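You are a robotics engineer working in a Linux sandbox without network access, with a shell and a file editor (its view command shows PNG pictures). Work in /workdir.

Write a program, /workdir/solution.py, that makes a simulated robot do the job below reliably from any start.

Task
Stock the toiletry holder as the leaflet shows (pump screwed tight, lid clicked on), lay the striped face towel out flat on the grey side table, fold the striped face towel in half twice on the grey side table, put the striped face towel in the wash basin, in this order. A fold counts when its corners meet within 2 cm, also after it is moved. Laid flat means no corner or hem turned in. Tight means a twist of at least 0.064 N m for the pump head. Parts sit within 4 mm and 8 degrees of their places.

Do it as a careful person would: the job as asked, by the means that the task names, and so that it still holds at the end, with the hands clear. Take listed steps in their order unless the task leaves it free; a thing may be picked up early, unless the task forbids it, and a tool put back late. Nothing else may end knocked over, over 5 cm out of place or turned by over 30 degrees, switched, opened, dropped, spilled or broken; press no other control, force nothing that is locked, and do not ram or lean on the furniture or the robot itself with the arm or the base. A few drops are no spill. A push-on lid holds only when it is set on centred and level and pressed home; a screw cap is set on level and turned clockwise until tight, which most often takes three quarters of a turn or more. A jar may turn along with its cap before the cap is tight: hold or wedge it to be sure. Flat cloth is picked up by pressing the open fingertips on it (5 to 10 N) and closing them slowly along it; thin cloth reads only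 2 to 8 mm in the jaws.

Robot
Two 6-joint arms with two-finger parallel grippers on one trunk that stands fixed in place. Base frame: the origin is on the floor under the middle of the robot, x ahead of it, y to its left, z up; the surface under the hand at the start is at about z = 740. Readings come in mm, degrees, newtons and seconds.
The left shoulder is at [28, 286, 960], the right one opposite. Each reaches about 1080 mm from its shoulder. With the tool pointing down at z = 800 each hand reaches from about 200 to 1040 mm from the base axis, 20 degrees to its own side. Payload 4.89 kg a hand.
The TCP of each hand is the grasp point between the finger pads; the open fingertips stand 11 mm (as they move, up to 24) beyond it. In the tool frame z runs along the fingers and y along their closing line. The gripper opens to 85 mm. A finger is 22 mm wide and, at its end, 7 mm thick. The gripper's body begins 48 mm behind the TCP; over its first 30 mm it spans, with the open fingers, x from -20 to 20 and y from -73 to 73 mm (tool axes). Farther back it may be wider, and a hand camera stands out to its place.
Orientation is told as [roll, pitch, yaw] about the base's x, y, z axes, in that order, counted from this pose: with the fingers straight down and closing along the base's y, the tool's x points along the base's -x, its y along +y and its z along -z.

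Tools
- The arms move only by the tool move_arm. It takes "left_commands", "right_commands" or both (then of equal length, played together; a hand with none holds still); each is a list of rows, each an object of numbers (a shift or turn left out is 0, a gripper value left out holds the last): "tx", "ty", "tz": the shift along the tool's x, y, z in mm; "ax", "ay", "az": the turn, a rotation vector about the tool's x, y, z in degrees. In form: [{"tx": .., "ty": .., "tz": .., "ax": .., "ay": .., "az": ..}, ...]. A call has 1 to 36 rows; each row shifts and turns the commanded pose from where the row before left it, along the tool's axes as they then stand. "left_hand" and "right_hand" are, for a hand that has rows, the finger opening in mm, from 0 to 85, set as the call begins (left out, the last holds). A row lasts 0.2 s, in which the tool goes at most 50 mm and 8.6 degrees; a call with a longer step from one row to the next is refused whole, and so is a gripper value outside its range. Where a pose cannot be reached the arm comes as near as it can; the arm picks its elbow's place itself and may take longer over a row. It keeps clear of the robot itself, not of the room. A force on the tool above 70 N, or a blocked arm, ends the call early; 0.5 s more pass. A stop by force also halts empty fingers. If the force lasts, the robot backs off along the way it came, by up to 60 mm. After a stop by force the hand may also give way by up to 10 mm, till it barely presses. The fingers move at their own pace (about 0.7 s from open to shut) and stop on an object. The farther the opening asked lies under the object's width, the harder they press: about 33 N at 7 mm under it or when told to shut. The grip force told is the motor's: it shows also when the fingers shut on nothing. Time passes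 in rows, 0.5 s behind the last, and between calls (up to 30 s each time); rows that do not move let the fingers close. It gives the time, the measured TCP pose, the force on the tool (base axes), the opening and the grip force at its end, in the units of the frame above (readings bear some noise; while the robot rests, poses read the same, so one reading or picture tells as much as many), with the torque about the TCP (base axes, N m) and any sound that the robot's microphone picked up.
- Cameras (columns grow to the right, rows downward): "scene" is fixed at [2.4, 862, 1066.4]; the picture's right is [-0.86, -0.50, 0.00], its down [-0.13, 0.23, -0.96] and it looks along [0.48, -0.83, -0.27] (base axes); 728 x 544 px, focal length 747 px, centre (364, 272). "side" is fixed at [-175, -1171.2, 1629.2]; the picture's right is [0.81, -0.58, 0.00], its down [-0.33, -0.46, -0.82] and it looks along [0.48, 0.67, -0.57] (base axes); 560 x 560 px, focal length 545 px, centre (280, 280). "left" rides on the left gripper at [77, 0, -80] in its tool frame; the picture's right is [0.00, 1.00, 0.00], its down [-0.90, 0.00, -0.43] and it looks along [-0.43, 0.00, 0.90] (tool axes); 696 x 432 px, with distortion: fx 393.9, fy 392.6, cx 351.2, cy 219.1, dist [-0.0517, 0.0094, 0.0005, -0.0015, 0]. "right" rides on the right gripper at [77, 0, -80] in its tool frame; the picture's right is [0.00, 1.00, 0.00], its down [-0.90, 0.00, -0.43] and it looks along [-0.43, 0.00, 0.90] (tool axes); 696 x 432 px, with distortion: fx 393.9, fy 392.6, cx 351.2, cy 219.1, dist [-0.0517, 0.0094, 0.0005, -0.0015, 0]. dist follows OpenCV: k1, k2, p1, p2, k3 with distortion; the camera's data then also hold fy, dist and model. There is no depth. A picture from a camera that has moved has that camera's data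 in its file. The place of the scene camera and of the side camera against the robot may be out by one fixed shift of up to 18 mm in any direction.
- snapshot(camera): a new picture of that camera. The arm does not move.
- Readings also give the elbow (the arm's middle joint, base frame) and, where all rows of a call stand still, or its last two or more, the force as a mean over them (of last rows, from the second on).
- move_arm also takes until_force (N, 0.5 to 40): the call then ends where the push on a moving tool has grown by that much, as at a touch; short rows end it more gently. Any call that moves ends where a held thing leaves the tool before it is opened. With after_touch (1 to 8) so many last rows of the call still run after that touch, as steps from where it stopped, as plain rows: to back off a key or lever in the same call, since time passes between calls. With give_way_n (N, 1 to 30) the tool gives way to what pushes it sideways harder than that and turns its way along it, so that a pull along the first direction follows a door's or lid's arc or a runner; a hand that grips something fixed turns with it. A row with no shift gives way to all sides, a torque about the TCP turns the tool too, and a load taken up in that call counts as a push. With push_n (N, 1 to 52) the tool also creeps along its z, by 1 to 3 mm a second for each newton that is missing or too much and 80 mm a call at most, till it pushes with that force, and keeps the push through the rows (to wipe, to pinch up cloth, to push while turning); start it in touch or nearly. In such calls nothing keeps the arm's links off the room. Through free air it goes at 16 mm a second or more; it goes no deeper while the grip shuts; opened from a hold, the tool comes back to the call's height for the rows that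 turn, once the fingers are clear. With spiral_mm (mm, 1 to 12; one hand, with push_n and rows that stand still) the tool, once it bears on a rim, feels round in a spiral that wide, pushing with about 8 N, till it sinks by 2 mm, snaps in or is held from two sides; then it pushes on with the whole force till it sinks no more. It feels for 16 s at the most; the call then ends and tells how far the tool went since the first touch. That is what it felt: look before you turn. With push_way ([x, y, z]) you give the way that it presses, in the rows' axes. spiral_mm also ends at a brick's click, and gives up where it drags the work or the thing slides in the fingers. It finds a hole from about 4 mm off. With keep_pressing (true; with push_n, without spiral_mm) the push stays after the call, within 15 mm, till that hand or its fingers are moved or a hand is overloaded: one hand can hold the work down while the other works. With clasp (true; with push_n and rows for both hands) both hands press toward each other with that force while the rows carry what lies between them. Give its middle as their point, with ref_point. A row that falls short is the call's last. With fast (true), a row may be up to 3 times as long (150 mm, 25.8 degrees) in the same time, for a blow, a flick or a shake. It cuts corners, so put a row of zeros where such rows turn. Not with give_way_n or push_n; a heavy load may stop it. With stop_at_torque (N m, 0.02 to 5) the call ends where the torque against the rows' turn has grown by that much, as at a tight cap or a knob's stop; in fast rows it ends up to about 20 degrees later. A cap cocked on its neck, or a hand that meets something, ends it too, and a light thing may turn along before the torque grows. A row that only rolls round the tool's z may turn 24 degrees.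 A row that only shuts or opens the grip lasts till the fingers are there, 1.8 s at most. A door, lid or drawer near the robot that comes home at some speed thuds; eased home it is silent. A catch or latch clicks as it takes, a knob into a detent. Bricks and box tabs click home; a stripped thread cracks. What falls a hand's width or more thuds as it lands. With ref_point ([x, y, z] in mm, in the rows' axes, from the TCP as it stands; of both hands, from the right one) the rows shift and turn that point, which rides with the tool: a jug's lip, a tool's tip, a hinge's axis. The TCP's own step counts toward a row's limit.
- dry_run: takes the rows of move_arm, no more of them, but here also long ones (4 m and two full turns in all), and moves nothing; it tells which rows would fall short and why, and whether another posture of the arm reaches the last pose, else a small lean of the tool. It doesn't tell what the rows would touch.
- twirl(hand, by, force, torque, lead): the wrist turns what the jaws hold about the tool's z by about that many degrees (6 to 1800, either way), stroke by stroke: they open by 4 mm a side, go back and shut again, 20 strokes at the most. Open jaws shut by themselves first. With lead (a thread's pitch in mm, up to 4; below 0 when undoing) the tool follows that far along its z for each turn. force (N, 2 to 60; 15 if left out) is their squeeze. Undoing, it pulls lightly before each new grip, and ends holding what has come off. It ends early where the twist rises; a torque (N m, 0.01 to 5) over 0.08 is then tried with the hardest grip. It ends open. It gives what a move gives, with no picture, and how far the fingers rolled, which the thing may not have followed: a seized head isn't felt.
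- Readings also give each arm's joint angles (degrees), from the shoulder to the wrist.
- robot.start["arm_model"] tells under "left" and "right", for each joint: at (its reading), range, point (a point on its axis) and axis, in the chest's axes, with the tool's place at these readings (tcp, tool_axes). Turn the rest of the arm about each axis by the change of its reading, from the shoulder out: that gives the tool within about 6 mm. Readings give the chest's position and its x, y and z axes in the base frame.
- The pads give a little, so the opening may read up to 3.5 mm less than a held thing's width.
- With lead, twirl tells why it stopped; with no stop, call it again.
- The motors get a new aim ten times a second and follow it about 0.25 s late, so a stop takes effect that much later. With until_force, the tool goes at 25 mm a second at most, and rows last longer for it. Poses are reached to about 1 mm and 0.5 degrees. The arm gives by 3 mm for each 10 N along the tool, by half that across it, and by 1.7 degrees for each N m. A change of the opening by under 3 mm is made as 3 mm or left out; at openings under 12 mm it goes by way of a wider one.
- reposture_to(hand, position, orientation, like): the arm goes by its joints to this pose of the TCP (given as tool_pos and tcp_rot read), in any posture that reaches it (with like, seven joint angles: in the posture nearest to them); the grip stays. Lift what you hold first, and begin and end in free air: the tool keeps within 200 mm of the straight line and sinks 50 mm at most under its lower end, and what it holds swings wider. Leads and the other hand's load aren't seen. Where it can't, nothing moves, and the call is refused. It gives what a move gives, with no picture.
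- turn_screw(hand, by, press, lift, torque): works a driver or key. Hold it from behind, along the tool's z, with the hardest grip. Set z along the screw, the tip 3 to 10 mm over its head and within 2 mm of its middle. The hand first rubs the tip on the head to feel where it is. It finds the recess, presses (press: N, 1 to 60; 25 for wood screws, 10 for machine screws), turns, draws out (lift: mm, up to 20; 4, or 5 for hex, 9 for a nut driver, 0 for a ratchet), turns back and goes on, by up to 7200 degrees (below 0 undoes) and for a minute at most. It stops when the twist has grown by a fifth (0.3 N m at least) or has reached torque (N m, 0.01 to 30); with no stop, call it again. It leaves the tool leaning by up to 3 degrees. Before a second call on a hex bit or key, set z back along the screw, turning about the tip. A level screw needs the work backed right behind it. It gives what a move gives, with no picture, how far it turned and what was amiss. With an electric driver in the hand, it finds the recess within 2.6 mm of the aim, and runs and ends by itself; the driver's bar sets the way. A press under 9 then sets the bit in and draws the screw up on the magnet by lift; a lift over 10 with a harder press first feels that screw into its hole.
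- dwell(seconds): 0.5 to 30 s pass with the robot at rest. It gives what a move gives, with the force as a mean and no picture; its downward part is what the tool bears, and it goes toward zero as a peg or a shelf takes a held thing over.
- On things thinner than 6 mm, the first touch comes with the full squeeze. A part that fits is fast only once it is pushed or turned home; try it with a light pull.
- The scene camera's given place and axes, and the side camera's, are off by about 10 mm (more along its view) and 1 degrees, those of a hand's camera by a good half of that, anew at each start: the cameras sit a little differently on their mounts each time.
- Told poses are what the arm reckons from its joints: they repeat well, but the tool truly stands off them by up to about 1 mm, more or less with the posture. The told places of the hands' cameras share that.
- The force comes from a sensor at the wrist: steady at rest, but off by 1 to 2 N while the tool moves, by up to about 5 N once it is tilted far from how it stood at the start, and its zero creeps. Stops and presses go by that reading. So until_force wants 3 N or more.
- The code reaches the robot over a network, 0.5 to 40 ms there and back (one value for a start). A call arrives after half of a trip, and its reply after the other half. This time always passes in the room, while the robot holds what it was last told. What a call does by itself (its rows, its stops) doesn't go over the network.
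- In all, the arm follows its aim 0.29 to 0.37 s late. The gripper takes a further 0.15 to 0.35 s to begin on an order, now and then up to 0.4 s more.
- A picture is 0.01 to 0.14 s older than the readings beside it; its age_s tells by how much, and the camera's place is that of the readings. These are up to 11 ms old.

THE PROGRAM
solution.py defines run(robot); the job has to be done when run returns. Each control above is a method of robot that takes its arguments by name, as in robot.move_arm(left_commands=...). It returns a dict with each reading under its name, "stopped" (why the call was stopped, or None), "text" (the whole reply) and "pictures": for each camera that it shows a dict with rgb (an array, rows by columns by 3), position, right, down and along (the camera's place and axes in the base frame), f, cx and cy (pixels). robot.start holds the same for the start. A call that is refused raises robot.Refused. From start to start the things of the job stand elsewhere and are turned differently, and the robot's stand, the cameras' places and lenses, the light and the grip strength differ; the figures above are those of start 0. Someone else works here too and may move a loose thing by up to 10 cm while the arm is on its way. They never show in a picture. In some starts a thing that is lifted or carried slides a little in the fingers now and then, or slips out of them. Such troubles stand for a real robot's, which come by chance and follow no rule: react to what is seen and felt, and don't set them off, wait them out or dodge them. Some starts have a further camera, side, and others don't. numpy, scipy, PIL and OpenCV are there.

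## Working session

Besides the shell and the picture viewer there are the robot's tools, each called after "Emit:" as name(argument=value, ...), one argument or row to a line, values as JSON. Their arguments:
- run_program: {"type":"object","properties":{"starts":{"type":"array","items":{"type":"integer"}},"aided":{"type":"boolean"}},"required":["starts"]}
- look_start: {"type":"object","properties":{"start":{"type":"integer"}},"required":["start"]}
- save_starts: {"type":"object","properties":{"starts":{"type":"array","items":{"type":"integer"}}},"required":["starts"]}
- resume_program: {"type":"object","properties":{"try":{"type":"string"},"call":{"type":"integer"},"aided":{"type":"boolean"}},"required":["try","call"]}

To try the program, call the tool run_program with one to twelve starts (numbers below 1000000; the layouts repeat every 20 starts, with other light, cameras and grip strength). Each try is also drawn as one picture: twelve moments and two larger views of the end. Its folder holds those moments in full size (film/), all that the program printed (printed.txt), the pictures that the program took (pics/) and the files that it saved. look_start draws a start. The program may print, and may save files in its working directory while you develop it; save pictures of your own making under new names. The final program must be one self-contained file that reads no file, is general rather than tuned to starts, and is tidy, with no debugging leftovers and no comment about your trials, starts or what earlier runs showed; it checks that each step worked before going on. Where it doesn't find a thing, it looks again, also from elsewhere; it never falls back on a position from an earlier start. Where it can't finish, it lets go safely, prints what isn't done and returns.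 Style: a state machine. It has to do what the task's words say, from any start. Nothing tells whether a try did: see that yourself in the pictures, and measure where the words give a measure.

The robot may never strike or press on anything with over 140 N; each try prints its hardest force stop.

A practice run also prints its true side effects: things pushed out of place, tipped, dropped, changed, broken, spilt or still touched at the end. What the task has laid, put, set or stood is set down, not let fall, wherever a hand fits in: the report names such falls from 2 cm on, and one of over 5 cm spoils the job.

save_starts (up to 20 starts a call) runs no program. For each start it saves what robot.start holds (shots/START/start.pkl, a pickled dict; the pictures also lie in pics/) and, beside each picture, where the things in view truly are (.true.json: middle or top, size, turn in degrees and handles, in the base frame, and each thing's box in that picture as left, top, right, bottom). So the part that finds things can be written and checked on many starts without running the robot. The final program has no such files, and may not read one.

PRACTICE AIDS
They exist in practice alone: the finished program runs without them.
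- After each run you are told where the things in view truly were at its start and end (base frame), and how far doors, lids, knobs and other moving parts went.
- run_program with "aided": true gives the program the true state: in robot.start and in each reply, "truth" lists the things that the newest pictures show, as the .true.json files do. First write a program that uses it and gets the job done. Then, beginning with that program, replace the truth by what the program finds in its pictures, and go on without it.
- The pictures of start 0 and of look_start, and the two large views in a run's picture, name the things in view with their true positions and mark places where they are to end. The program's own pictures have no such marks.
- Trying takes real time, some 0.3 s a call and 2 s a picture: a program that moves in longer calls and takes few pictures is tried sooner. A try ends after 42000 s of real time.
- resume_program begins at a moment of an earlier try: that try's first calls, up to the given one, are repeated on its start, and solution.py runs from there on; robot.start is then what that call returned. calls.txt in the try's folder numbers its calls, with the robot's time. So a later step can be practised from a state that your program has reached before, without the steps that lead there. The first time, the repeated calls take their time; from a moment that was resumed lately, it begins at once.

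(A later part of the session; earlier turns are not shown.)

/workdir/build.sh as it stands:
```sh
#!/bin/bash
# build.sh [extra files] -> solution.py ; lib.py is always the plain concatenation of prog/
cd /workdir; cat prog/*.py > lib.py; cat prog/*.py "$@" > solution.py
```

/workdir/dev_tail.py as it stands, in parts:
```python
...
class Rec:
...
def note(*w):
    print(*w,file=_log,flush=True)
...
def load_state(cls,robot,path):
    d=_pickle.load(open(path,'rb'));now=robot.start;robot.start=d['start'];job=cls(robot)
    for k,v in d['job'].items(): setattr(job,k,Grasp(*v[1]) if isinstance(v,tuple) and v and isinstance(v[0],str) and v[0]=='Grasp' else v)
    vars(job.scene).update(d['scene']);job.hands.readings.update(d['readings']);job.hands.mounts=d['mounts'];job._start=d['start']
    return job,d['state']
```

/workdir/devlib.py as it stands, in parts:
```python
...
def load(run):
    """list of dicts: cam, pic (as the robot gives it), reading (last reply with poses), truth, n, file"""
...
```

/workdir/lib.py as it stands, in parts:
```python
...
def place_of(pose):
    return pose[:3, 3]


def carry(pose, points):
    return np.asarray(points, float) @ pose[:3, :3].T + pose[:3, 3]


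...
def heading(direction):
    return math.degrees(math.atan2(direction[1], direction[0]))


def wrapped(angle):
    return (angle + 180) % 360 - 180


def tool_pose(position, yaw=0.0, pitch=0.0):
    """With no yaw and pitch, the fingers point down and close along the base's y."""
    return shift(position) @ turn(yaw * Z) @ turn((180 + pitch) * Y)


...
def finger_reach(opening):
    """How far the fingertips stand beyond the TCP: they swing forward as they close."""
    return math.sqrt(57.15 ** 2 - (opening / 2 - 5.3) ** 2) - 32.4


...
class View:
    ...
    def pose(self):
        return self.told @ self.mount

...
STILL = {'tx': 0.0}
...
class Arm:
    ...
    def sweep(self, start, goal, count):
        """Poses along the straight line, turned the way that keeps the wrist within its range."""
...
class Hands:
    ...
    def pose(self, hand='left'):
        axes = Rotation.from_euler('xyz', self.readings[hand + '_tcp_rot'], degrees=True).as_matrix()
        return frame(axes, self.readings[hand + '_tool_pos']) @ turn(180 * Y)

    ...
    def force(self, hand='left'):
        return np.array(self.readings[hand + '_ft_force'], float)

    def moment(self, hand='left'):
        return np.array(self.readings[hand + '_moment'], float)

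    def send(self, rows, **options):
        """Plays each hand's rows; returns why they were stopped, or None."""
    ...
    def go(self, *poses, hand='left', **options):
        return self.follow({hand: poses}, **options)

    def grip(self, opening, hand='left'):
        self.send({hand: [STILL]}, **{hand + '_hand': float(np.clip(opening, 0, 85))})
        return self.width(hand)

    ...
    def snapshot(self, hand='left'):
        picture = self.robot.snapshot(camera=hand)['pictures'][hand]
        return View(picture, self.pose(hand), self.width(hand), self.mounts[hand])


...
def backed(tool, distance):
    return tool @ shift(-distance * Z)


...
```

```bash
cd /workdir; cat dv.py devlib.py t_plan.py t_table.py t_find.py truth.py mont.py; cat src/base.py; cat src/x2_towel_v1.py
```

```text
from lib import *
import lib,devlib,json,time
np.set_printoptions(suppress=True,precision=2,linewidth=200)
def rpy_pose(r,h):
    return frame(Rotation.from_euler('xyz',r[h+'_tcp_rot'],degrees=True).as_matrix()@np.diag([-1.,1,-1]),r[h+'_tool_pos'])
def views_of(run,cam='left'):
    D=[d for d in devlib.load(run) if d['cam']==cam]
    T={}
    for d in D:
        for k,t in d['truth'].items(): T.setdefault(k,t)
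    return [View(d['pic'],rpy_pose(d['reading'],cam),d['reading'][cam+'_grip_width']) for d in D],T
def draw(view,placed,scale=2,box=None,colour=(0,0,255)):
    im=cv2.resize(view.rgb[:,:,::-1],None,fx=scale,fy=scale,interpolation=cv2.INTER_CUBIC)
    B=Bodies(placed)
    for s,p in placed:
        pts=carry(p,s.outline(carry(inverse(p),view.eye))[0]);uv=view.project(pts)
        ok=(View.read(view.clear,uv)>0)&~B.hide(pts,view.eye)
        for u in (uv[ok]+.5)*scale-.5: cv2.circle(im,tuple(int(a) for a in (u*16).round()),12,colour,-1,cv2.LINE_AA,4)
    if box is not None:
        c=(view.project(np.array(box[0],float))*scale).astype(int);h=box[1]
        im=cv2.copyMakeBorder(im,3*h,3*h,3*h,3*h,0);c=np.clip(c,-h,None)+3*h;im=im[c[1]-h:c[1]+h,c[0]-h:c[0]+h]
        if im.shape[:2]!=(2*h,2*h): im=np.zeros((2*h,2*h,3),np.uint8)
    return im
def grid(ims,cols):
    ims=list(ims)
    while len(ims)%cols: ims.append(ims[0]*0)
    return np.vstack([np.hstack(ims[i:i+cols]) for i in range(0,len(ims),cols)])
NAMES=dict(holder='toiletry holder',bottle='body wash bottle',pump='pump head',dish='soap dish',soap='guest soap',beaker='sipping beaker',lid='spout lid',stand='pump stand')
import json,glob,cv2,numpy as np
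from scipy.spatial.transform import Rotation
np.set_printoptions(suppress=True,precision=2,linewidth=200)
def load(run):
    """list of dicts: cam, pic (as the robot gives it), reading (last reply with poses), truth, n, file"""
    files=sorted(f for f in glob.glob(f'/workdir/runs/{run}/pics/*.png') if '/000_' not in f)
    L=[json.loads(l) for l in open(f'/workdir/runs/{run}/log.jsonl')]
    snaps=[d for d in L if d['name']=='snapshot']
    files=files[len(files)-len(snaps):] if len(files)>=len(snaps) else files
    out=[];last=None;k=0
    for d in L:
        r=d['reply']
        if 'left_tool_pos' in r: last=r
        if d['name']=='snapshot':
            c=d['args']['camera']; p={a:(np.array(b) if isinstance(b,list) else b) for a,b in r['cams'][c].items()}
            if k>=len(files): break
            p['rgb']=cv2.imread(files[k])[:,:,::-1].copy()
            out.append(dict(cam=c,pic=p,reading=last,truth={t['name']:t for t in r.get('truth',[])},n=d['n'],file=files[k])); k+=1
    return out
from dv import *
import sys,pickle
for s in map(int,sys.argv[1:]):
    V,_=views_of(f'007_start{s}');m,P=pickle.load(open(f'v/f{s}.pkl','rb'));P.pop('stand',0)
    for v in V:v.mount=m
    class R: start=pickle.load(open(f'shots/{s}/start.pkl','rb'))
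    H=Hands(R);arm=H.arms['left'];W=[V[0],V[-3],V[-2]]
    tb=find_table(V[:5]+W[1:])[0];b,P['stand']=find_board(V[:5],tb,[(SHAPES[k],p) for k,p in P.items()])
    room=surroundings(tb,b,find_leaflet(W,tb)[0],[(*find_heap(W,tb,c),h) for c,h in ((GREEN,112),(YELLOW,70))])
    print(s,end=' ');t=time.time()
    for n in SEATS:
        B=Bodies(room+[(SHAPES[k],p) for k,p in P.items() if k!=n]);goals=seat_poses(n,P[SEATS[n].parent])
        c,g,goal=plan_move(arm,B,n,P[n],goals,HOLDS[n])
        if g is None: print(n,'NONE',end=' | ');P[n]=goals[0];continue
        print(f'{n} {c:.1f} w{g.width}/{g.opening} l{lean(P[n]@g.tool):.0f}/{lean(goal@g.tool):.0f} j{arm.solve(P[n]@g.tool)[-1]:.0f}/{arm.solve(goal@g.tool)[-1]:.0f}',end=' | ');P[n]=goal
    print(round(time.time()-t))
from dv import *
import sys,pickle
from truth import truth
for s in map(int,sys.argv[1:]):
    V,_=views_of(f'007_start{s}');T=truth(s);m,P=pickle.load(open(f'v/f{s}.pkl','rb'));P.pop('stand',0)
    for v in V:v.mount=m
    t=time.time();W=[V[0],V[-3],V[-2]]
    def sh(n,r,key,yo=90): print(f' {n} {r[1]:.2f}',(place_of(r[0])-T[key].get('centre',T[key].get('top')))[:2].round(0),round(wrapped(heading(r[0][:3,0])-T[key]['yaw']-yo),1),end='')
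    print(s,end='');tb=find_table(V[:5]+W[1:]);sh('table',tb,'grey side table');tb=tb[0]
    b=find_board(V[:5],tb);sh('board',b,'toiletry board')
    st=find_stand(V[:5],b[0],[(SHAPES[k],p) for k,p in P.items()]);sh('stand',st,'pump stand')
    ba=find_basin(W[1:],tb);sh('basin',ba,'wash basin')
    sh('leaf',find_leaflet(W,tb),'bed bath leaflet')
    for c in (GREEN,YELLOW):
        h=find_heap(W,tb,c);print('',h and (h[0]-place_of(tb))[:2].round(0),h and round(h[1]),end='')
    print('',round(time.time()-t,1))
    if s==7: cv2.imwrite('v/a.png',draw(V[-2],[(SHAPES['basin'],ba[0])],2))
from dv import *
import sys,pickle
B=json.load(open('ba.json'))
for s in map(int,sys.argv[1:]):
    V,T=views_of(f'007_start{s}');t=time.time()
    m,n=calibrate(V[:5]);x=np.array(B[str(s)])
    print(s,'cal',n,turn_between(np.eye(4),m),place_of(m),round(time.time()-t,1))
    for v in V:v.mount=m
    F=Finder(V[:5],T['toiletry board']['centre'],250);placed=[];P={}
    for n in COLOURS:
        p,q=F.find(n,placed)
        if p is None: print(n,'none');continue
        placed.append((SHAPES[n],p));tr=T[NAMES[n]];P[n]=p
        print(f'  {n:7s} {q:.2f}',(carry(p,SHAPES[n].middle)-tr['centre']).round(1),round(angle_between(p[:3,2],Z)-tr['tilt'],1),round(wrapped(heading(p[:3,0])-tr['yaw']),1) if n in('holder','bottle','dish','soap') else '')
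    print('  time',round(time.time()-t,1))
    pickle.dump((m,P),open(f'v/f{s}.pkl','wb'))
    cv2.imwrite(f'v/f{s}.png',draw(V[1],placed,1.5))
import json,glob
def truth(i):
    d={}
    for f in sorted(glob.glob(f'/workdir/shots/{i}/pics/000_*.true.json')):
        for t in json.load(open(f))['things']:
            d.setdefault(t['name'],t)
    return d
import sys,cv2,numpy as np
# mont.py out cols scale files...
out,cols,sc=sys.argv[1],int(sys.argv[2]),float(sys.argv[3])
ims=[]
for f in sys.argv[4:]:
    i=cv2.imread(f); i=cv2.resize(i,None,fx=sc,fy=sc,interpolation=cv2.INTER_AREA if sc<1 else cv2.INTER_CUBIC)
    cv2.putText(i,'/'.join(f.split('/')[-3:]).replace('/pics','')[:-4],(3,12),0,0.4,(255,255,0),1)
    ims.append(i)
H=max(i.shape[0] for i in ims);W=max(i.shape[1] for i in ims)
rows=(len(ims)+cols-1)//cols
M=np.zeros((rows*H,cols*W,3),np.uint8)
for k,i in enumerate(ims): M[k//cols*H:k//cols*H+i.shape[0],k%cols*W:k%cols*W+i.shape[1]]=i
cv2.imwrite(out,M)
import math
import numpy as np
import cv2
from scipy.spatial.transform import Rotation
np.set_printoptions(suppress=True,precision=1,linewidth=200)
DOWN = np.diag([-1.0, 1.0, -1.0])

def rot(axis, deg):
    return Rotation.from_rotvec(np.radians(deg) * np.asarray(axis, float) / np.linalg.norm(axis)).as_matrix()
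def rz(d): return rot([0,0,1],d)
def ry(d): return rot([0,1,0],d)
def rx(d): return rot([1,0,0],d)
def from_rpy(rpy):
    return Rotation.from_euler('xyz', rpy, degrees=True).as_matrix() @ DOWN
def to_rpy(R):
    return Rotation.from_matrix(R @ DOWN).as_euler('xyz', degrees=True)
def A(*a): return np.array(a,float)
ZERO=dict(tx=0.0)
class Bot:
    def __init__(s, robot):
        s.r = robot; s.last = robot.start
        if 'left_tool_pos' not in s.last: s.last=robot.dwell(seconds=0.5)
    def pose(s, h):
        return np.array(s.last[h+'_tool_pos'], float), from_rpy(s.last[h+'_tcp_rot'])
    def call(s, **k):
        s.last = s.r.move_arm(**k); return s.last
    def path(s, step=45, turn=8, opts={}, **ways):
        """ways: hand -> list of (p,R)"""
        cur={h:s.pose(h) for h in ways}; out={h:[] for h in ways}
        for j in range(len(next(iter(ways.values())))):
            n=1; seg={}
            for h,w in ways.items():
                p0,R0=cur[h]; p,R=w[j]; p=np.array(p,float); R=R0 if R is None else R
                rv=Rotation.from_matrix(R0.T@R).as_rotvec()
                n=max(n,int(math.ceil(max(np.linalg.norm(p-p0)/step,np.degrees(np.linalg.norm(rv))/turn))))
                seg[h]=(p0,R0,p,rv); cur[h]=(p,R)
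            for h,(p0,R0,p,rv) in seg.items():
                for i in range(n):
                    Ri=R0@Rotation.from_rotvec(rv*i/n).as_matrix()
                    out[h].append(dict(zip(('tx','ty','tz','ax','ay','az'),map(float,(*(Ri.T@(p-p0)/n),*(np.degrees(rv)/n))))))
        N=len(next(iter(out.values())))
        for i in range(0,N,36):
            s.call(**{h+'_commands':r[i:i+36] for h,r in out.items()},**opts)
            if s.last['stopped']: break
        return s.last
    def go(s, h, p, R=None, hand=None, step=45, turn=8, **k):
        if hand is not None: k[h+'_hand']=hand
        return s.path(step,turn,k,**{h:[(p,R)]})
    def still(s,h,n=1,hand=None,**k):
        if hand is not None: k[h+'_hand']=hand
        return s.call(**{h+'_commands':[ZERO]*n},**k)
    def snap(s, c):
        s.pic = s.r.snapshot(camera=c)
        return s.pic
    def show(s,tag,*hs):
        r=s.last
        print(tag,r['stopped'] or '',*[f"{h[0]} {np.array(r[h+'_tool_pos'])} F{np.array(r[h+'_ft_force'])} w{r[h+'_grip_width']}" for h in hs])
def corners(r,tag=''):
    t=tru(r)['striped face towel']; print('  C',tag,np.array(t['own_corners']).astype(int).tolist(),t['lies_open'],t['top_z'])
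    return np.array(t['own_corners'])
def tipext(w): return 11+math.sqrt(57.15**2-(37.2-(85-w)/2)**2)-43.4
def unit(v): v=np.array(v,float); return v/np.linalg.norm(v)
def pinch(b,G,w=36,tilt=8,push=7):
    """G: hand->(point, inward, yaw)"""
    P={};R={}
    for h,(p,bis,yaw) in G.items():
        R[h]=rot(np.cross(bis,[0,0,1]),tilt)@rz(yaw)@DOWN
        tip=np.array([p[0],p[1],740+(w/2+7)*math.sin(math.radians(tilt))])
        P[h]=tip-R[h][:,2]*tipext(w)
    b.path(opts={h+'_hand':w for h in G},**{h:[(P[h]+[0,0,70],R[h]),(P[h]+[0,0,20],R[h]),(P[h]+[0,0,3],R[h])] for h in P})
    b.call(**{h+'_commands':[ZERO]*3 for h in G},push_n=push)
    b.call(**{h+'_commands':[ZERO]*1 for h in G},**{h+'_hand':0 for h in G},push_n=push); b.show('shut',*G)
    for h in G: b.snap(h)
def release(b,hs,w=24):
    b.call(**{h+'_commands':[ZERO]*1 for h in hs},**{h+'_hand':w for h in hs})
    b.path(step=20,**{h:[(b.pose(h)[0]+[0,0,60],None)] for h in hs})
def sdf(P,t,k='centre'):
    a=np.radians(t['yaw']);c=np.array(t[k][:2]);d=P-c
    u=np.abs(d@[np.cos(a),np.sin(a)])-t['size'][0]/2;v=np.abs(d@[-np.sin(a),np.cos(a)])-t['size'][1]/2
    return np.hypot(np.maximum(u,0),np.maximum(v,0))+np.minimum(np.maximum(u,v),0)
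def run(robot):
    robot=Rec(robot); b=Bot(robot); T=tru(robot.start)
    c=corners(robot.start)
    key=(round(robot.start['left_tool_pos'][0]),round(robot.start['left_tool_pos'][1]))
    V={(493,363):(36,8,8,36,8,6),(718,284):(44,14,5,44,14,5),(516,468):(44,14,0,44,14,0),(586,368):(50,22,0,56,20,4),(627,376):(36,10,4,36,10,0),(569,350):(44,12,12,50,14,10),(592,470):(40,24,0,44,26,0),(578,392):(30,8,0,60,22,0)}[key]
    print(V)
    tb=T['grey side table']['top']; x0=tb[0]-345
    ba=T['wash basin']
    yb=T['toiletry board']['centre'][1]-120
    yc=yb-28-208; xn=x0+40; xf=xn+268
    G={}
    for h,k,bis in (('left',3,A(.32,-.95,0)),('right',2,A(-.45,.89,0))):
        G[h]=(c[k]+10*bis,bis,math.degrees(math.atan(-bis[0]/bis[1])))
    pinch(b,G,40,9)
    RL=rz(45)@DOWN;RR=rz(-45)@DOWN
    x,y=c[:,0].mean()-20,c[:,1].mean()
    b.path(left=[([x,y+140,880],DOWN),([xf+20,yc+185,1050],RL),([xf+45,yc+200,1050],RL)],right=[([x,y-140,880],DOWN),([xf+20,yc-185,1050],RR),([xf+45,yc-200,1050],RR)],step=35)
    b.show('up','left','right')
    if b.last['stopped']: return
    W=[(xf+15,1035),(xf-30,1005),(xn+60,815),(xn+25,782),(xn+5,769)]
    b.path(left=[([x,yc+200,z],RL) for x,z in W],right=[([x,yc-200,z],RR) for x,z in W],step=30); b.show('laid','left','right')
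    release(b,['left','right'])
    b.path(left=[([xf-50,yc+220,950],DOWN)],right=[([xn+100,yc-80,1100],ry(20)@DOWN)],step=48)
    c=corners(b.snap('right'),'flat')
    # fold 1: 0,1 -> 3,2
    w,inn,tilt=V[:3]
    ey=unit(c[0]-c[1]); ey[2]=0; ex=np.cross(ey,[0,0,1]); yaw=math.degrees(math.atan2(ex[1],ex[0]))
    side=16
    G={'left':(c[0]-ex*inn-ey*side,-ex,yaw+90),'right':(c[1]-ex*inn+ey*side,-ex,yaw-90)}
    b.path(left=[(G['left'][0]+[0,0,200],rz(yaw+90)@DOWN)],right=[(G['right'][0]+[0,0,200],rz(yaw-90)@DOWN)])
    pinch(b,G,w,tilt)
    ways={}
    for h,a,e,s in (('left',0,3,-1),('right',1,2,1)):
        p0=b.pose(h)[0]; p1=c[e]+s*ey*side+ex*8; p1[2]=773; R=rz(G[h][2])@DOWN
        ways[h]=[(p0+(p1-p0)*t+[0,0,z],R) for t,z in ((.1,35),(.3,80),(.5,95),(.75,65),(.92,25),(1,0))]
    b.path(step=30,**ways); b.show('over','left','right'); corners(b.snap('left'),'held');b.snap('right')
    release(b,['left','right'])
    b.path(left=[([xn+60,yc+220,950],DOWN)],right=[([xn+100,yc-80,1050],ry(20)@DOWN)],step=48)
    c=corners(b.snap('right'),'fold1')
    b.go('right',[450,-400,1050],DOWN)
    # fold 2
    w,inn,tilt=V[3:]
    ey=unit(c[3]-c[2]); ey[2]=0; ex=np.cross(ey,[0,0,1]); yaw=math.degrees(math.atan2(ex[1],ex[0]))
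    pinch(b,{'left':((c[0]+c[3])/2+ex*60-ey*inn,-ey,yaw)},w,tilt)
    p0=b.pose('left')[0]; p1=(c[1]+c[2])/2+ex*60+ey*8; p1[2]=779; R=rz(yaw)@DOWN
    b.path(step=30,left=[(p0+(p1-p0)*t+[0,0,z],rx(-a)@R) for t,z,a in ((.1,50,0),(.3,120,0),(.5,145,0),(.75,100,5),(.92,35,15),(1,0,15))]); b.show('over','left'); corners(b.snap('left'),'held');b.snap('scene')
    release(b,['left'])
    b.go('left',[xn+80,yc-100,980],ry(20)@DOWN)
    c=corners(b.snap('left'),'fold2');b.snap('scene')
```

View /workdir/start0/pics/000_scene.png

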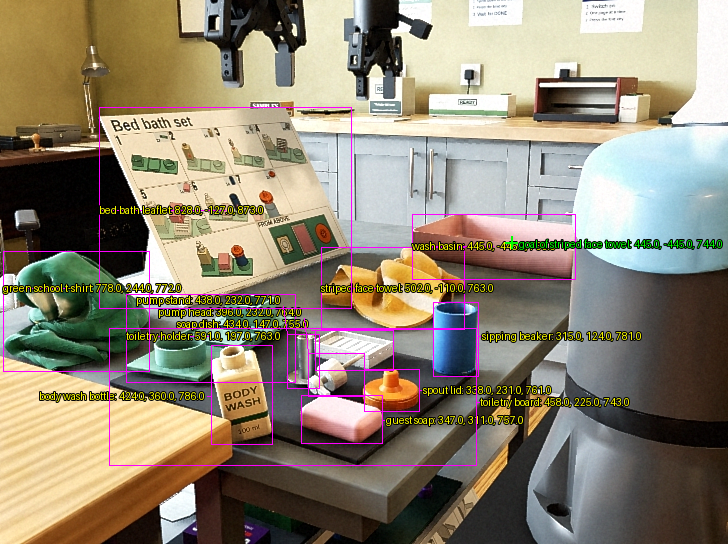

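```bash
cd /workdir; ls runs/008_start10 runs/008_start10/pics runs/008_start6; cat runs/008_start10/notes.txt; cat runs/008_start10/calls.txt | cut -c1-150; cat runs/008_start10/printed.txt; python -c "
import pickle,numpy as np
s=pickle.load(open('shots/0/start.pkl','rb'))
print(s['arm_model']['left'])
"
```

```text
runs/008_start10:
calls.txt
film
film.png
log.jsonl
notes.txt
pics
printed.txt
solution.py
state_000_map_table.pkl
state_012_choose_part.pkl
state_012_take.pkl
state_018_bring.pkl
state_024_seat.pkl
state_025_let_go.pkl
state_028_choose_part.pkl
state_028_take.pkl
state_034_bring.pkl
state_040_seat.pkl
state_041_let_go.pkl

runs/008_start10/pics:
000_left.json
000_left.png
000_right.json
000_right.png
000_scene.json
000_scene.png
000_side.json
000_side.png
005_left.json
005_left.png
007_left.json
007_left.png
009_left.json
009_left.png
012_left.json
012_left.png
014_left.json
014_left.png
017_left.json
017_left.png
024_left.json
024_left.png
028_left.json
028_left.png
034_left.json
034_left.png
037_left.json
037_left.png
044_left.json
044_left.png
048_left.json
048_left.png
054_left.json
054_left.png
055_left.json
055_left.png

runs/008_start6:
calls.txt
film
film.png
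log.jsonl
notes.txt
pics
printed.txt
solution.py
state_000_map_table.pkl
state_012_choose_part.pkl
state_012_take.pkl
state_018_bring.pkl
state_024_seat.pkl
state_025_let_go.pkl
state_028_choose_part.pkl
state_028_take.pkl
== map_table 0 0.0
  find holder 0.64
  find beaker 0.7
  find soap 0.91
  find lid 0.68
  find dish 0.74
  find bottle 0.78
  find pump 0.48
mapped 276 []
== choose_part 12 14.1
== take 12 14.1
plan bottle 0.0 40 60 0 0
  track bottle 0.69 1.0 0.84 [-0.   0.2 -0.7]
  grip 38.4 41.8 [-0.7 -0.5 -0.5]
== bring 18 32.4
  hold 0.57 [-2.8 -0.   0.3] [ 0.  -1.  -3.8] 38.4
  track holder 0.5 0.25 0.8 [ 0.2 -1.   1. ]
  hold 0.53 [ 0.  -0.   0.1] [-0.  -0.1 -0. ] 38.4
  track holder 0.44 0.24 0.85 [-0.1 -1.   1. ]
== seat 24 38.0
  seat True 2.1 [-0.2 -1.6 -0.8]
== let_go 25 42.1
  track bottle 0.65 0.93 0.85 [-0.3  0.9 -0.2]
  misfit [0.9 1.9 1.5]
== choose_part 28 45.2
== take 28 45.2
plan pump 0.8 29 49 3 1
  track pump 0.4 0.88 1.0 [ 0.5  0.2 -1. ]
  grip 28.8 42.8 [-0.7  0.2 -0.8]
== bring 34 57.9
  hold 0.38 [ 0.4  0.1 -0.4] [ 2.   0.1 -1.9] 28.8
  track bottle 0.73 0.95 0.84 [ 0.6  0.7 -0.1]
  hold 0.3 [0.1 0.  0.1] [ 0.1 -0.  -0.1] 28.8
  track bottle 0.78 0.76 0.88 [0.3 0.2 0.3]
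== seat 40 65.3
  seat True 4.5 [ 0.1 -0.2  0.8]
== let_go 41 67.2
  track pump 0.15 0.87 0.91 [-2.9 -1.2 -2.4]
the pump did not stay where it was put
1 1.9 s move_arm
2 3.9 s move_arm
3 5.8 s move_arm
4 5.8 s snapshot
5 7.8 s move_arm
6 7.8 s snapshot
7 9.8 s move_arm
8 9.8 s snapshot
9 11.7 s move_arm
10 11.8 s snapshot
11 14.1 s move_arm
12 14.1 s snapshot
13 25.2 s move_arm
14 25.2 s snapshot
15 26.2 s move_arm
16 28.3 s move_arm
17 30.9 s move_arm
18 32.4 s move_arm
19 34.4 s move_arm
20 34.4 s snapshot
21 35.3 s move_arm
22 37.0 s move_arm
23 37.1 s snapshot
24 38.0 s move_arm
25 42.1 s move_arm
26 43.5 s move_arm
27 45.2 s move_arm
28 45.2 s snapshot
29 51.5 s move_arm
30 51.5 s snapshot
31 52.5 s move_arm
32 54.4 s move_arm
33 56.4 s move_arm
34 57.9 s move_arm
35 60.0 s move_arm
36 60.0 s snapshot
37 61.1 s move_arm
38 64.2 s move_arm
39 64.3 s snapshot
40 65.3 s move_arm
41 67.2 s move_arm
42 68.5 s move_arm
43 70.2 s move_arm
44 70.2 s snapshot
45 70.3 s snapshot
let_go the pump did not stay where it was put
{'at': [13.41, 4.94, 0.0, 97.07, 102.04, 89.96, 13.36], 'range': [[-170.0, 170.0], [-95.0, 112.0], [0.0, 0.0], [2.0, 164.0], [-66.0, 273.0], [-170.0, 170.0], [-175.0, 175.0]], 'point': [[60.0, 420.0, 0.0], [28.0, 285.8, 0.0], [28.0, 285.8, 0.0], [94.0, 404.7, 423.4], [467.0, 315.8, 341.8], [437.5, 192.2, 341.8], [534.8, 169.0, 241.9]], 'axis': [[0.0, 0.0, -1.0], [0.2319, 0.9727, 0.0], [0.0, 0.0, 0.0], [0.2319, 0.9727, 0.0], [-0.2319, -0.9727, 0.0], [0.9727, -0.2319, 0.0004], [-0.0003, 0.0008, 1.0]], 'slides': [False, False, False, False, False, False, False], 'tcp': [534.9, 168.9, 99.8], 'tool_axes': [[-1.0, 0.0009, -0.0003], [0.0009, 1.0, -0.0008], [0.0003, -0.0008, -1.0]]}
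```

```bash
cd /workdir; python mont.py v/a.png 2 1 runs/008_start10/pics/0{24,28,37,44,48,54}_left.png; cat runs/008_start10/pics/054_left.json | head -c 1500
```

```text
{"position": [545.0, 455.6, 999.7], "right": [0.0156, 0.9999, -0.0046], "down": [0.9051, -0.0121, 0.4249], "along": [0.4248, -0.0108, -0.9052], "f": 393.9, "cx": 351.2, "cy": 219.1, "fy": 392.6, "dist": [-0.0517, 0.0094, 0.0005, -0.0015, 0], "model": "radial", "age_s": 0.053}
```

View /workdir/v/a.png

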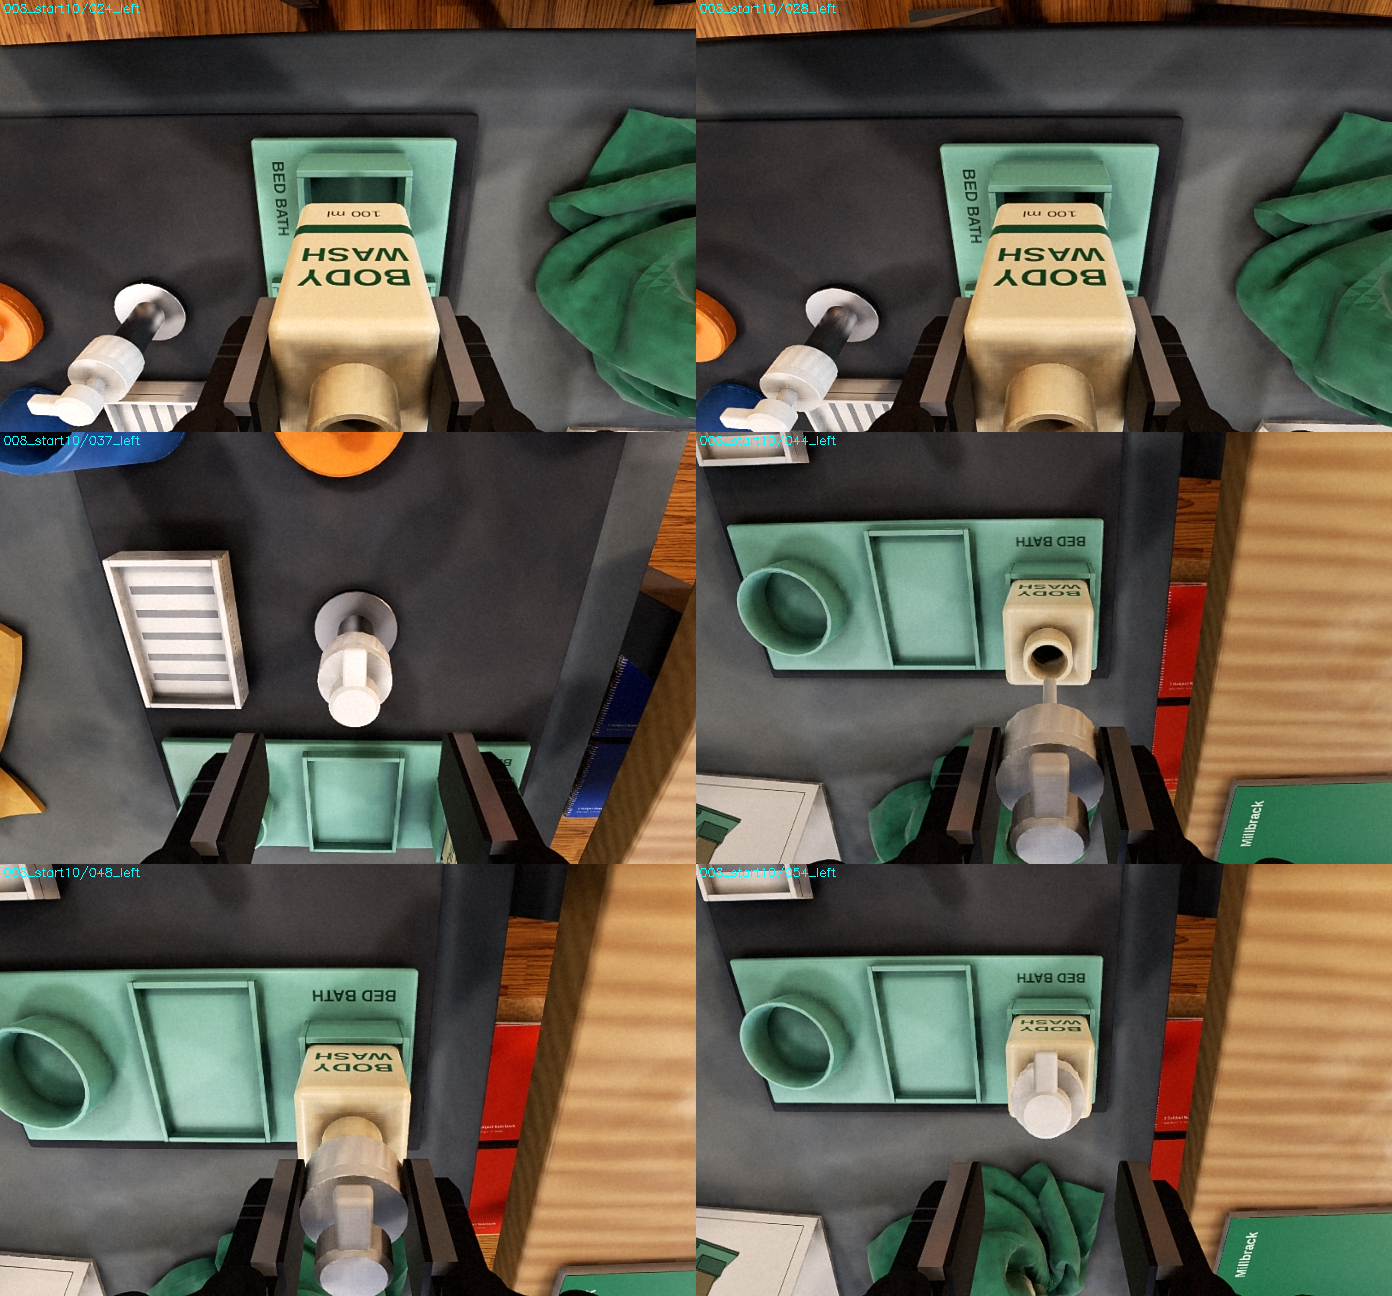

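```bash
cd /workdir; cat > x1.py <<'EOF'
def tr(r,*names):
    for t in r.get('truth',[]):
        if t['name'] in names: note('   T',{k:v for k,v in t.items() if k in('name','centre','tilt','yaw') or k not in ('box','size','top','handles')})
def run(robot):
    robot=Rec(robot);job,_=load_state(Stocking,robot,'/workdir/runs/008_start10/state_041_let_go.pkl')
    H,S=job.hands,job.scene
    H.readings.update(robot.dwell(seconds=0.5))
    b=S.poses['bottle'];top=carry(b,(0,0,80+10))
    tool=tool_pose(top+ (finger_reach(29)-7)*Z, 0)
    H.go(backed(tool,30),left_hand=50.0);H.go(tool,step=5,until_force=6);note(H.grip(21),H.force(),H.moment(),place_of(H.pose()))
    H.send({'left':[STILL]*3},push_n=8);note('push',place_of(H.pose()),H.force(),H.moment(),H.readings['left_joint angles'])
    for k in range(7):
        s=H.send({'left':[{'az':20.0}]},push_n=8,stop_at_torque=0.15)
        note(k,s,place_of(H.pose()),H.readings['left_tcp_rot'],H.force(),H.moment(),H.readings['text'][-150:] if k==0 else '')
    tr(robot.snapshot(camera='left'),'pump head','body wash bottle','toiletry holder')
    for j in range(3):
        H.grip(52);H.send({'left':[{'az':-22.5}]*8+[STILL]});note('regrip',H.grip(21),H.force(),H.moment())
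        for k in range(9):
            s=H.send({'left':[{'az':20.0}]},push_n=8,stop_at_torque=0.15)
            note(k,s,place_of(H.pose()),H.readings['left_tcp_rot'],H.force(),H.moment())
            if s or abs(H.moment()[2])>0.2:break
        tr(robot.snapshot(camera='left'),'pump head','body wash bottle','toiletry holder')
        if s or abs(H.moment()[2])>0.2:break
    H.grip(52);H.go(backed(H.pose(),60),rest=2);tr(robot.snapshot(camera='left'),'pump head','body wash bottle','toiletry holder')
EOF
./build.sh dev_tail.py x1.py
```

```text
(no output)
```

Emit:
resume_program(
  try="008_start10",
  call=45,
  aided=true,
)

```text
start 10: the program ran to its end; ended at 125 s after 47 calls; force stops 0; side effects: none; picture: runs/009_start10/film.png
truly, at the start (base frame, mm): toiletry holder middle [621.0, 374.0, 763.0], turned -91.0 degrees; body wash bottle middle [503.0, 456.0, 787.0], turned -91.0 degrees; soap dish middle [500.0, 296.0, 755.0], turned -91.0 degrees; guest soap middle [379.0, 482.0, 757.0], turned -31.0 degrees; sipping beaker middle [398.0, 293.0, 781.0], turned -91.0 degrees; pump head middle [496.0, 382.0, 785.0], turned -91.0 degrees; spout lid middle [401.0, 377.0, 761.0], turned -91.0 degrees; striped face towel middle [572.0, 49.0, 765.0], its own corners [[649.0, 150.0, 743.0], [577.0, 1.0, 742.0], [601.0, -61.0, 743.0], [505.0, 197.0, 746.0]], 28% lying open; grey side table top [660.0, 30.0, 740.0], turned -90.0 degrees; basin top [553.0, -306.0, 744.0], turned -95.0 degrees; pump stand middle [501.0, 382.0, 771.0], turned -91.0 degrees; toiletry board middle [521.0, 376.0, 743.0], turned -91.0 degrees; green school t-shirt middle [828.0, 394.0, 772.0], its own corners (two of the hem, then the upper outer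 ends) [[749.0, 390.0, 741.0], [821.0, 398.0, 741.0], [877.0, 296.0, 741.0], [773.0, 471.0, 741.0]], the middle of its top edge [912.0, 371.0, 745.0], 20% lying open; bed bath leaflet middle [855.0, 39.0, 873.0], turned -96.0 degrees; wash basin middle [553.0, -306.0, 765.0], turned -95.0 degrees; spiral notebook middle [845.0, 700.0, 783.0], turned -180.0 degrees
truly, at the end (base frame, mm): toiletry holder middle [621.0, 373.0, 763.0], turned -91.0 degrees; body wash bottle middle [623.0, 453.0, 796.0], turned -89.0 degrees; soap dish middle [500.0, 296.0, 755.0], turned -91.0 degrees; guest soap middle [379.0, 482.0, 757.0], turned -31.0 degrees; sipping beaker middle [398.0, 293.0, 781.0], turned -91.0 degrees; pump head middle [627.0, 455.0, 829.0], turned 114.0 degrees; spout lid middle [401.0, 377.0, 761.0], turned -91.0 degrees; striped face towel middle [572.0, 49.0, 765.0], its own corners [[649.0, 150.0, 743.0], [577.0, 1.0, 742.0], [601.0, -61.0, 743.0], [505.0, 197.0, 746.0]], 28% lying open; grey side table top [660.0, 30.0, 740.0], turned -90.0 degrees; basin top [553.0, -306.0, 744.0], turned -95.0 degrees; pump stand middle [502.0, 382.0, 771.0], turned -91.0 degrees; toiletry board middle [521.0, 376.0, 743.0], turned -91.0 degrees; green school t-shirt middle [828.0, 394.0, 772.0], its own corners (two of the hem, then the upper outer ends) [[749.0, 390.0, 741.0], [821.0, 398.0, 741.0], [877.0, 296.0, 741.0], [773.0, 471.0, 741.0]], the middle of its top edge [912.0, 371.0, 745.0], 20% lying open; spiral notebook middle [845.0, 700.0, 783.0], turned -180.0 degrees; oil pastel box middle [588.0, 410.0, 539.0], turned 2.0 degrees; supplies mat middle [582.0, 280.0, 527.0], turned 0.0 degrees
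```

```bash
cd /workdir; cat runs/009_start10/notes.txt | cut -c1-400; python mont.py v/a.png 2 1 $(ls runs/009_start10/pics/*_left.png | tail -4)
```

```text
29.3 [-0.9 -0.3 -0.5] [ 0.06 -0.12  0.  ] [623.3 453.4 861.5]
push [623.5 453.5 861.3] [-2.4 -0.7  9.3] [0.04 0.03 0.  ] [-17.1, 20.8, 0.0, 109.5, 129.9, 90.0, -17.3]
0 None [623.5 453.  858.8] [-0.1, 0.4, -20.1] [-0.6 -0.6  2.8] [ 0.01 -0.08  0.01] out the tool's z of: [130.0, -210.0]
chest position: [-0.0, -0.1, 959.9]
chest axes: [[1.0, 0.0, 0.0001], [0.0, 1.0, 0.0001], [-0.0001, -0.0001, 1.0]]
1 None [623.8 453.3 858.9] [-0.1, 0.1, -40.1] [ 0.4 -1.7  5.9] [0.09 0.03 0.04] 
2 None [623.8 453.2 858.7] [0.2, 0.2, -59.9] [ 0.9 -2.   8. ] [0.17 0.01 0.01] 
3 None [623.5 452.9 858.7] [-0.3, 0.3, -80.1] [-0.6 -1.2  6.2] [ 0.2  -0.05  0.02] 
4 None [623.5 453.5 858.7] [0.0, 0.3, -100.0] [-2.3 -0.5  6.1] [ 0.07 -0.05  0.01] 
5 None [623.3 453.4 858.7] [0.0, -0.1, -120.0] [-3.2 -0.9  9.3] [ 0.16 -0.11  0.02] 
6 None [623.3 452.9 858.6] [0.0, 0.2, -140.2] [-1.3 -1.6  6.4] [ 0.12 -0.11  0.  ] 
   T {'name': 'toiletry holder', 'centre': [621.0, 374.0, 763.0], 'yaw': -91.0, 'tilt': 0, 'foot_top_z': [746.0, 781.0]}
   T {'name': 'body wash bottle', 'centre': [624.0, 454.0, 797.0], 'yaw': -91.0, 'tilt': 1, 'foot_top_z': [755.0, 839.0]}
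   T {'name': 'pump head', 'centre': [628.0, 456.0, 833.0], 'yaw': 128.0, 'tilt': 6, 'foot_top_z': [796.0, 869.0]}
regrip 28.8 [-1.1 -0.3 -0.7] [ 0.05 -0.14  0.  ]
0 None [622.5 453.9 855.1] [0.1, 0.1, 20.1] [-2.4  0.6  5.6] [0.02 0.01 0.01]
1 None [622.6 453.9 854.7] [0.1, 0.2, 0.0] [-4.2  2.1  9.4] [0.07 0.12 0.02]
2 None [622.7 454.  854.5] [0.1, 0.2, -19.7] [-2.3  2.3  6.5] [0.12 0.   0.01]
3 None [623.  454.  854.4] [0.1, 0.2, -39.9] [-1.6  2.6  8.8] [ 0.04 -0.02  0.02]
4 None [623.5 454.4 854.4] [0.1, 0.2, -59.7] [0.  3.4 5.8] [ 0.29 -0.07  0.01]
5 None [624.2 454.5 854. ] [0.0, 0.3, -79.9] [-0.6  2.9  7.7] [ 0.12 -0.18  0.03]
6 None [624.4 454.6 853.9] [0.0, 0.2, -99.8] [1.6 3.4 7.9] [ 0.23 -0.17  0.02]
7 None [624.5 454.5 853.7] [0.1, 0.1, -120.0] [2.  1.8 7.4] [ 0.06 -0.28  0.02]
8 None [624.6 454.1 853.5] [0.1, 0.1, -139.9] [2.2 2.2 7.9] [-0.01 -0.22  0.01]
   T {'name': 'toiletry holder', 'centre': [621.0, 374.0, 763.0], 'yaw': -91.0, 'tilt': 0, 'foot_top_z': [746.0, 781.0]}
   T {'name': 'body wash bottle', 'centre': [623.0, 453.0, 796.0], 'yaw': -91.0, 'tilt': 0, 'foot_top_z': [755.0, 838.0]}
   T {'name': 'pump head', 'centre': [620.0, 450.0, 831.0], 'yaw': -56.0, 'tilt': 0, 'foot_top_z': [796.0, 865.0]}
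regrip 28.8 [-0.4 -0.3 -0.7] [ 0.04 -0.03  0.  ]
0 None [623.2 453.2 850.1] [-0.1, -0.1, 20.0] [-2.   0.6  6. ] [-0.13 -0.01  0.01]
1 None [623.3 453.3 849.9] [-0.1, -0.1, -0.1] [-2.9 -0.7  8.4] [ 0.06 -0.04  0.01]
2 None [623.3 453.4 849.8] [-0.1, -0.1, -20.0] [-2.3 -0.4  8.3] [0.03 0.03 0.01]
3 None [623.2 453.3 849.5] [0.1, -0.2, -39.9] [-0.3  1.1  7.7] [-0.01  0.02  0.02]
4 None [623.3 453.4 849.3] [0.1, -0.1, -59.8] [0.1 1.2 5.9] [-0.01 -0.07  0.  ]
5 None [623.3 453.4 849.1] [0.1, -0.1, -80.0] [-0.3  0.8  8.3] [ 0.04 -0.04  0.  ]
6 None [623.3 453.3 849. ] [0.1, 0.0, -99.8] [-0.1  0.6  8. ] [0.04 0.02 0.01]
7 None [623.5 453.3 848.8] [0.1, 0.0, -119.8] [-0.8  0.9  7.9] [-0.01 -0.08  0.01]
8 None [623.5 453.2 848.6] [0.1, 0.1, -139.9] [0.1 0.4 7.7] [0.04 0.06 0.02]
   T {'name': 'toiletry holder', 'centre': [621.0, 373.0, 763.0], 'yaw': -91.0, 'tilt': 0, 'foot_top_z': [746.0, 781.0]}
   T {'name': 'body wash bottle', 'centre': [623.0, 453.0, 796.0], 'yaw': -92.0, 'tilt': 0, 'foot_top_z': [755.0, 838.0]}
   T {'name': 'pump head', 'centre': [626.0, 455.0, 829.0], 'yaw': 124.0, 'tilt': 0, 'foot_top_z': [795.0, 864.0]}
regrip 28.8 [-1.2 -1.8  6.3] [ 0.02 -0.22 -0.04]
0 stopped in row 1 (left hand): the torque grew by the amount asked; the commanded pose is now the measured one [622.7 453.4 848.3] [0.0, 0.1, 27.9] [-0.7 -0.5 -0.4] [ 0.11 -0.1  -0.14]
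   T {'name': 'toiletry holder', 'centre': [621.0, 373.0, 763.0], 'yaw': -91.0, 'tilt': 0, 'foot_top_z': [746.0, 781.0]}
   T {'name': 'body wash bottle', 'centre': [623.0, 453.0, 796.0], 'yaw': -89.0, 'tilt': 0, 'foot_top_z': [755.0, 838.0]}
   T {'name': 'pump head', 'centre': [627.0, 455.0, 829.0], 'yaw': 113.0, 'tilt': 0, 'foot_top_z': [794.0, 864.0]}
   T {'name': 'toiletry holder', 'centre': [621.0, 373.0, 763.0], 'yaw': -91.0, 'tilt': 0, 'foot_top_z': [746.0, 781.0]}
   T {'name': 'body wash bottle', 'centre': [623.0, 453.0, 796.0], 'yaw': -89.0, 'tilt': 0, 'foot_top_z': [755.0, 838.0]}
   T {'name': 'pump head', 'centre': [627.0, 455.0, 829.0], 'yaw': 114.0, 'tilt': 0, 'foot_top_z': [795.0, 864.0]}
```

View /workdir/v/a.png

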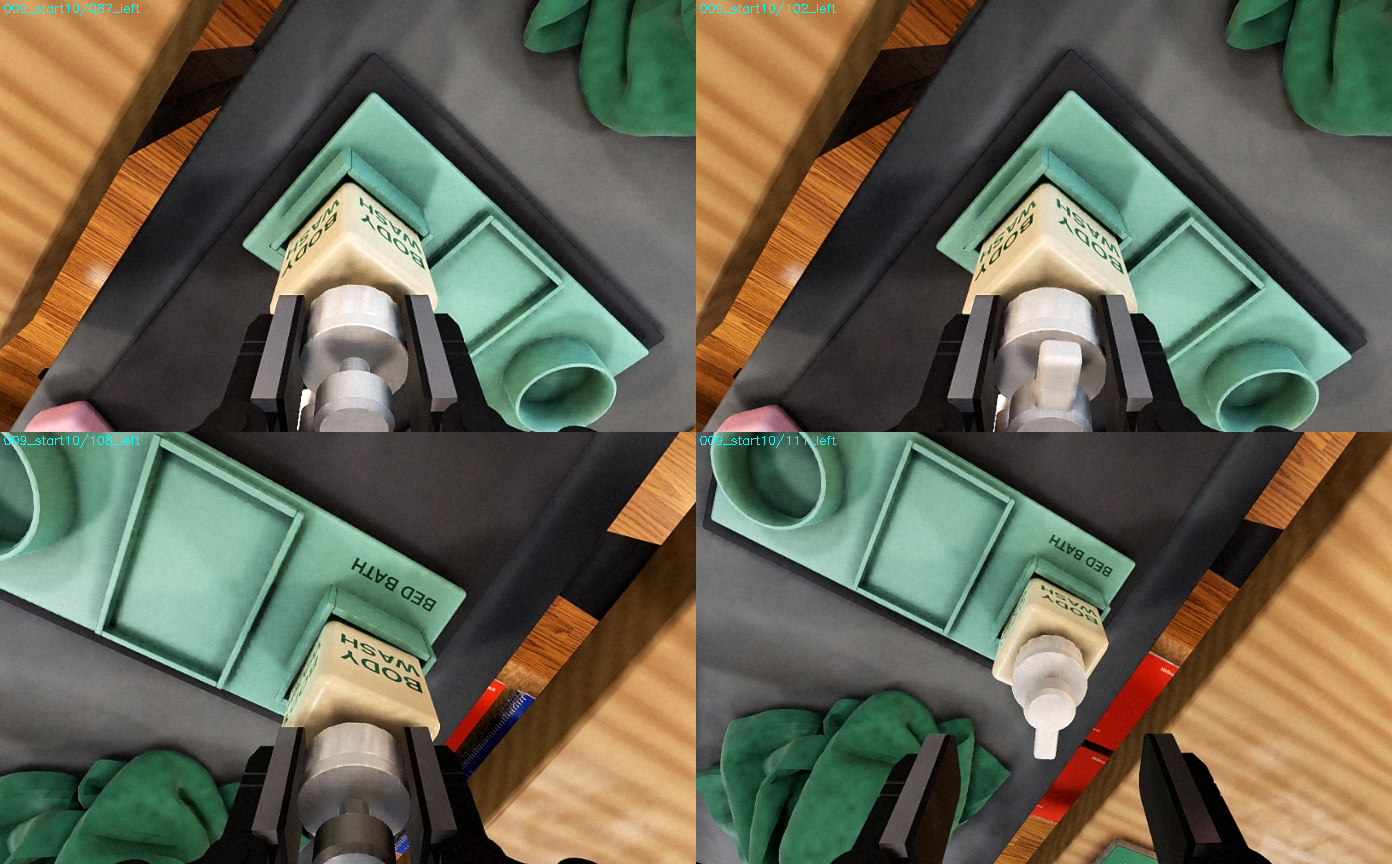

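```bash
cd /workdir; cat > x1.py <<'EOF'
def tr(r,*names):
    for t in r.get('truth',[]):
        if t['name'] in names: note('   T',{k:v for k,v in t.items() if k not in ('box','size','top','handles')})
def run(robot):
    robot=Rec(robot);job,_=load_state(Stocking,robot,'/workdir/runs/008_start10/state_041_let_go.pkl')
    H,S=job.hands,job.scene
    H.readings.update(robot.dwell(seconds=0.5));tr(robot.snapshot(camera='left'),'pump head')
    b=S.poses['bottle'];top=carry(b,(0,0,80+10))
    def tool(yaw):return tool_pose(top+ (finger_reach(29)-7)*Z, yaw)
    def regrip(yaw):
        H.grip(52);H.go(*job.arm.sweep(H.pose(),tool(yaw),5),rest=1);note('regrip',H.grip(21),H.force(),H.moment(),place_of(H.pose()))
    # centre across first
    H.go(backed(tool(0),30),left_hand=50.0);H.go(tool(0),step=5,until_force=6)
    H.grip(52);H.go(tool(160),twist=8,rest=1) if 0 else None
    regrip(0)
    for j in range(4):
        H.send({'left':[STILL]*2},push_n=5)
        for k in range(9 if j<2 else 18):
            s=H.send({'left':[{'az':20.0 if j<2 else 10.0}]},push_n=5)
            note(k,s,place_of(H.pose()),H.readings['left_tcp_rot'],H.force(),H.moment(),H.readings.get('sound',''))
            if s or abs(H.moment()[2])>0.2:break
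        tr(robot.snapshot(camera='left'),'pump head','body wash bottle','toiletry holder')
        if s or abs(H.moment()[2])>0.2:break
        regrip(wrapped(heading(-H.pose()[:3,0])+180) if j else 20)
    note(H.readings['text'])
    H.grip(52);H.go(backed(H.pose(),60),rest=2);tr(robot.snapshot(camera='left'),'pump head','body wash bottle','toiletry holder')
EOF
sed -i 's/for k in range(9 if j<2 else 18)/for k in range([8,9,18,18][j])/' x1.py
./build.sh dev_tail.py x1.py
```

```text
(no output)
```

Emit:
resume_program(
  try="008_start10",
  call=45,
  aided=true,
)

```text
start 10: the program ran to its end; ended at 167 s after 84 calls; force stops 0; side effects: none; picture: runs/010_start10/film.png
truly, at the start (base frame, mm): toiletry holder middle [621.0, 374.0, 763.0], turned -91.0 degrees; body wash bottle middle [503.0, 456.0, 787.0], turned -91.0 degrees; soap dish middle [500.0, 296.0, 755.0], turned -91.0 degrees; guest soap middle [379.0, 482.0, 757.0], turned -31.0 degrees; sipping beaker middle [398.0, 293.0, 781.0], turned -91.0 degrees; pump head middle [496.0, 382.0, 785.0], turned -91.0 degrees; spout lid middle [401.0, 377.0, 761.0], turned -91.0 degrees; striped face towel middle [572.0, 49.0, 765.0], its own corners [[649.0, 150.0, 743.0], [577.0, 1.0, 742.0], [601.0, -61.0, 743.0], [505.0, 197.0, 746.0]], 28% lying open; grey side table top [660.0, 30.0, 740.0], turned -90.0 degrees; basin top [553.0, -306.0, 744.0], turned -95.0 degrees; pump stand middle [501.0, 382.0, 771.0], turned -91.0 degrees; toiletry board middle [521.0, 376.0, 743.0], turned -91.0 degrees; green school t-shirt middle [828.0, 394.0, 772.0], its own corners (two of the hem, then the upper outer ends) [[749.0, 390.0, 741.0], [821.0, 398.0, 741.0], [877.0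, 296.0, 741.0], [773.0, 471.0, 741.0]], the middle of its top edge [912.0, 371.0, 745.0], 20% lying open; bed bath leaflet middle [855.0, 39.0, 873.0], turned -96.0 degrees; wash basin middle [553.0, -306.0, 765.0], turned -95.0 degrees; spiral notebook middle [845.0, 700.0, 783.0], turned -180.0 degrees
truly, at the end (base frame, mm): toiletry holder middle [622.0, 374.0, 763.0], turned -91.0 degrees; body wash bottle middle [624.0, 453.0, 796.0], turned -92.0 degrees; soap dish middle [500.0, 296.0, 755.0], turned -91.0 degrees; guest soap middle [379.0, 482.0, 757.0], turned -31.0 degrees; sipping beaker middle [398.0, 293.0, 781.0], turned -91.0 degrees; pump head middle [627.0, 454.0, 828.0], turned 103.0 degrees; spout lid middle [402.0, 377.0, 761.0], turned -91.0 degrees; striped face towel middle [572.0, 49.0, 765.0], its own corners [[649.0, 150.0, 743.0], [577.0, 1.0, 742.0], [601.0, -61.0, 743.0], [505.0, 197.0, 746.0]], 28% lying open; grey side table top [660.0, 30.0, 740.0], turned -90.0 degrees; basin top [553.0, -306.0, 744.0], turned -95.0 degrees; pump stand middle [502.0, 382.0, 771.0], turned -91.0 degrees; toiletry board middle [522.0, 376.0, 743.0], turned -91.0 degrees; green school t-shirt middle [828.0, 394.0, 772.0], its own corners (two of the hem, then the upper outer ends) [[749.0, 390.0, 741.0], [821.0, 398.0, 741.0], [877.0, 296.0, 741.0], [773.0, 471.0, 741.0]], the middle of its top edge [912.0, 371.0, 745.0], 20% lying open; spiral notebook middle [845.0, 700.0, 783.0], turned -180.0 degrees; oil pastel box middle [588.0, 410.0, 539.0], turned 2.0 degrees; supplies mat middle [582.0, 280.0, 527.0], turned 0.0 degrees
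```

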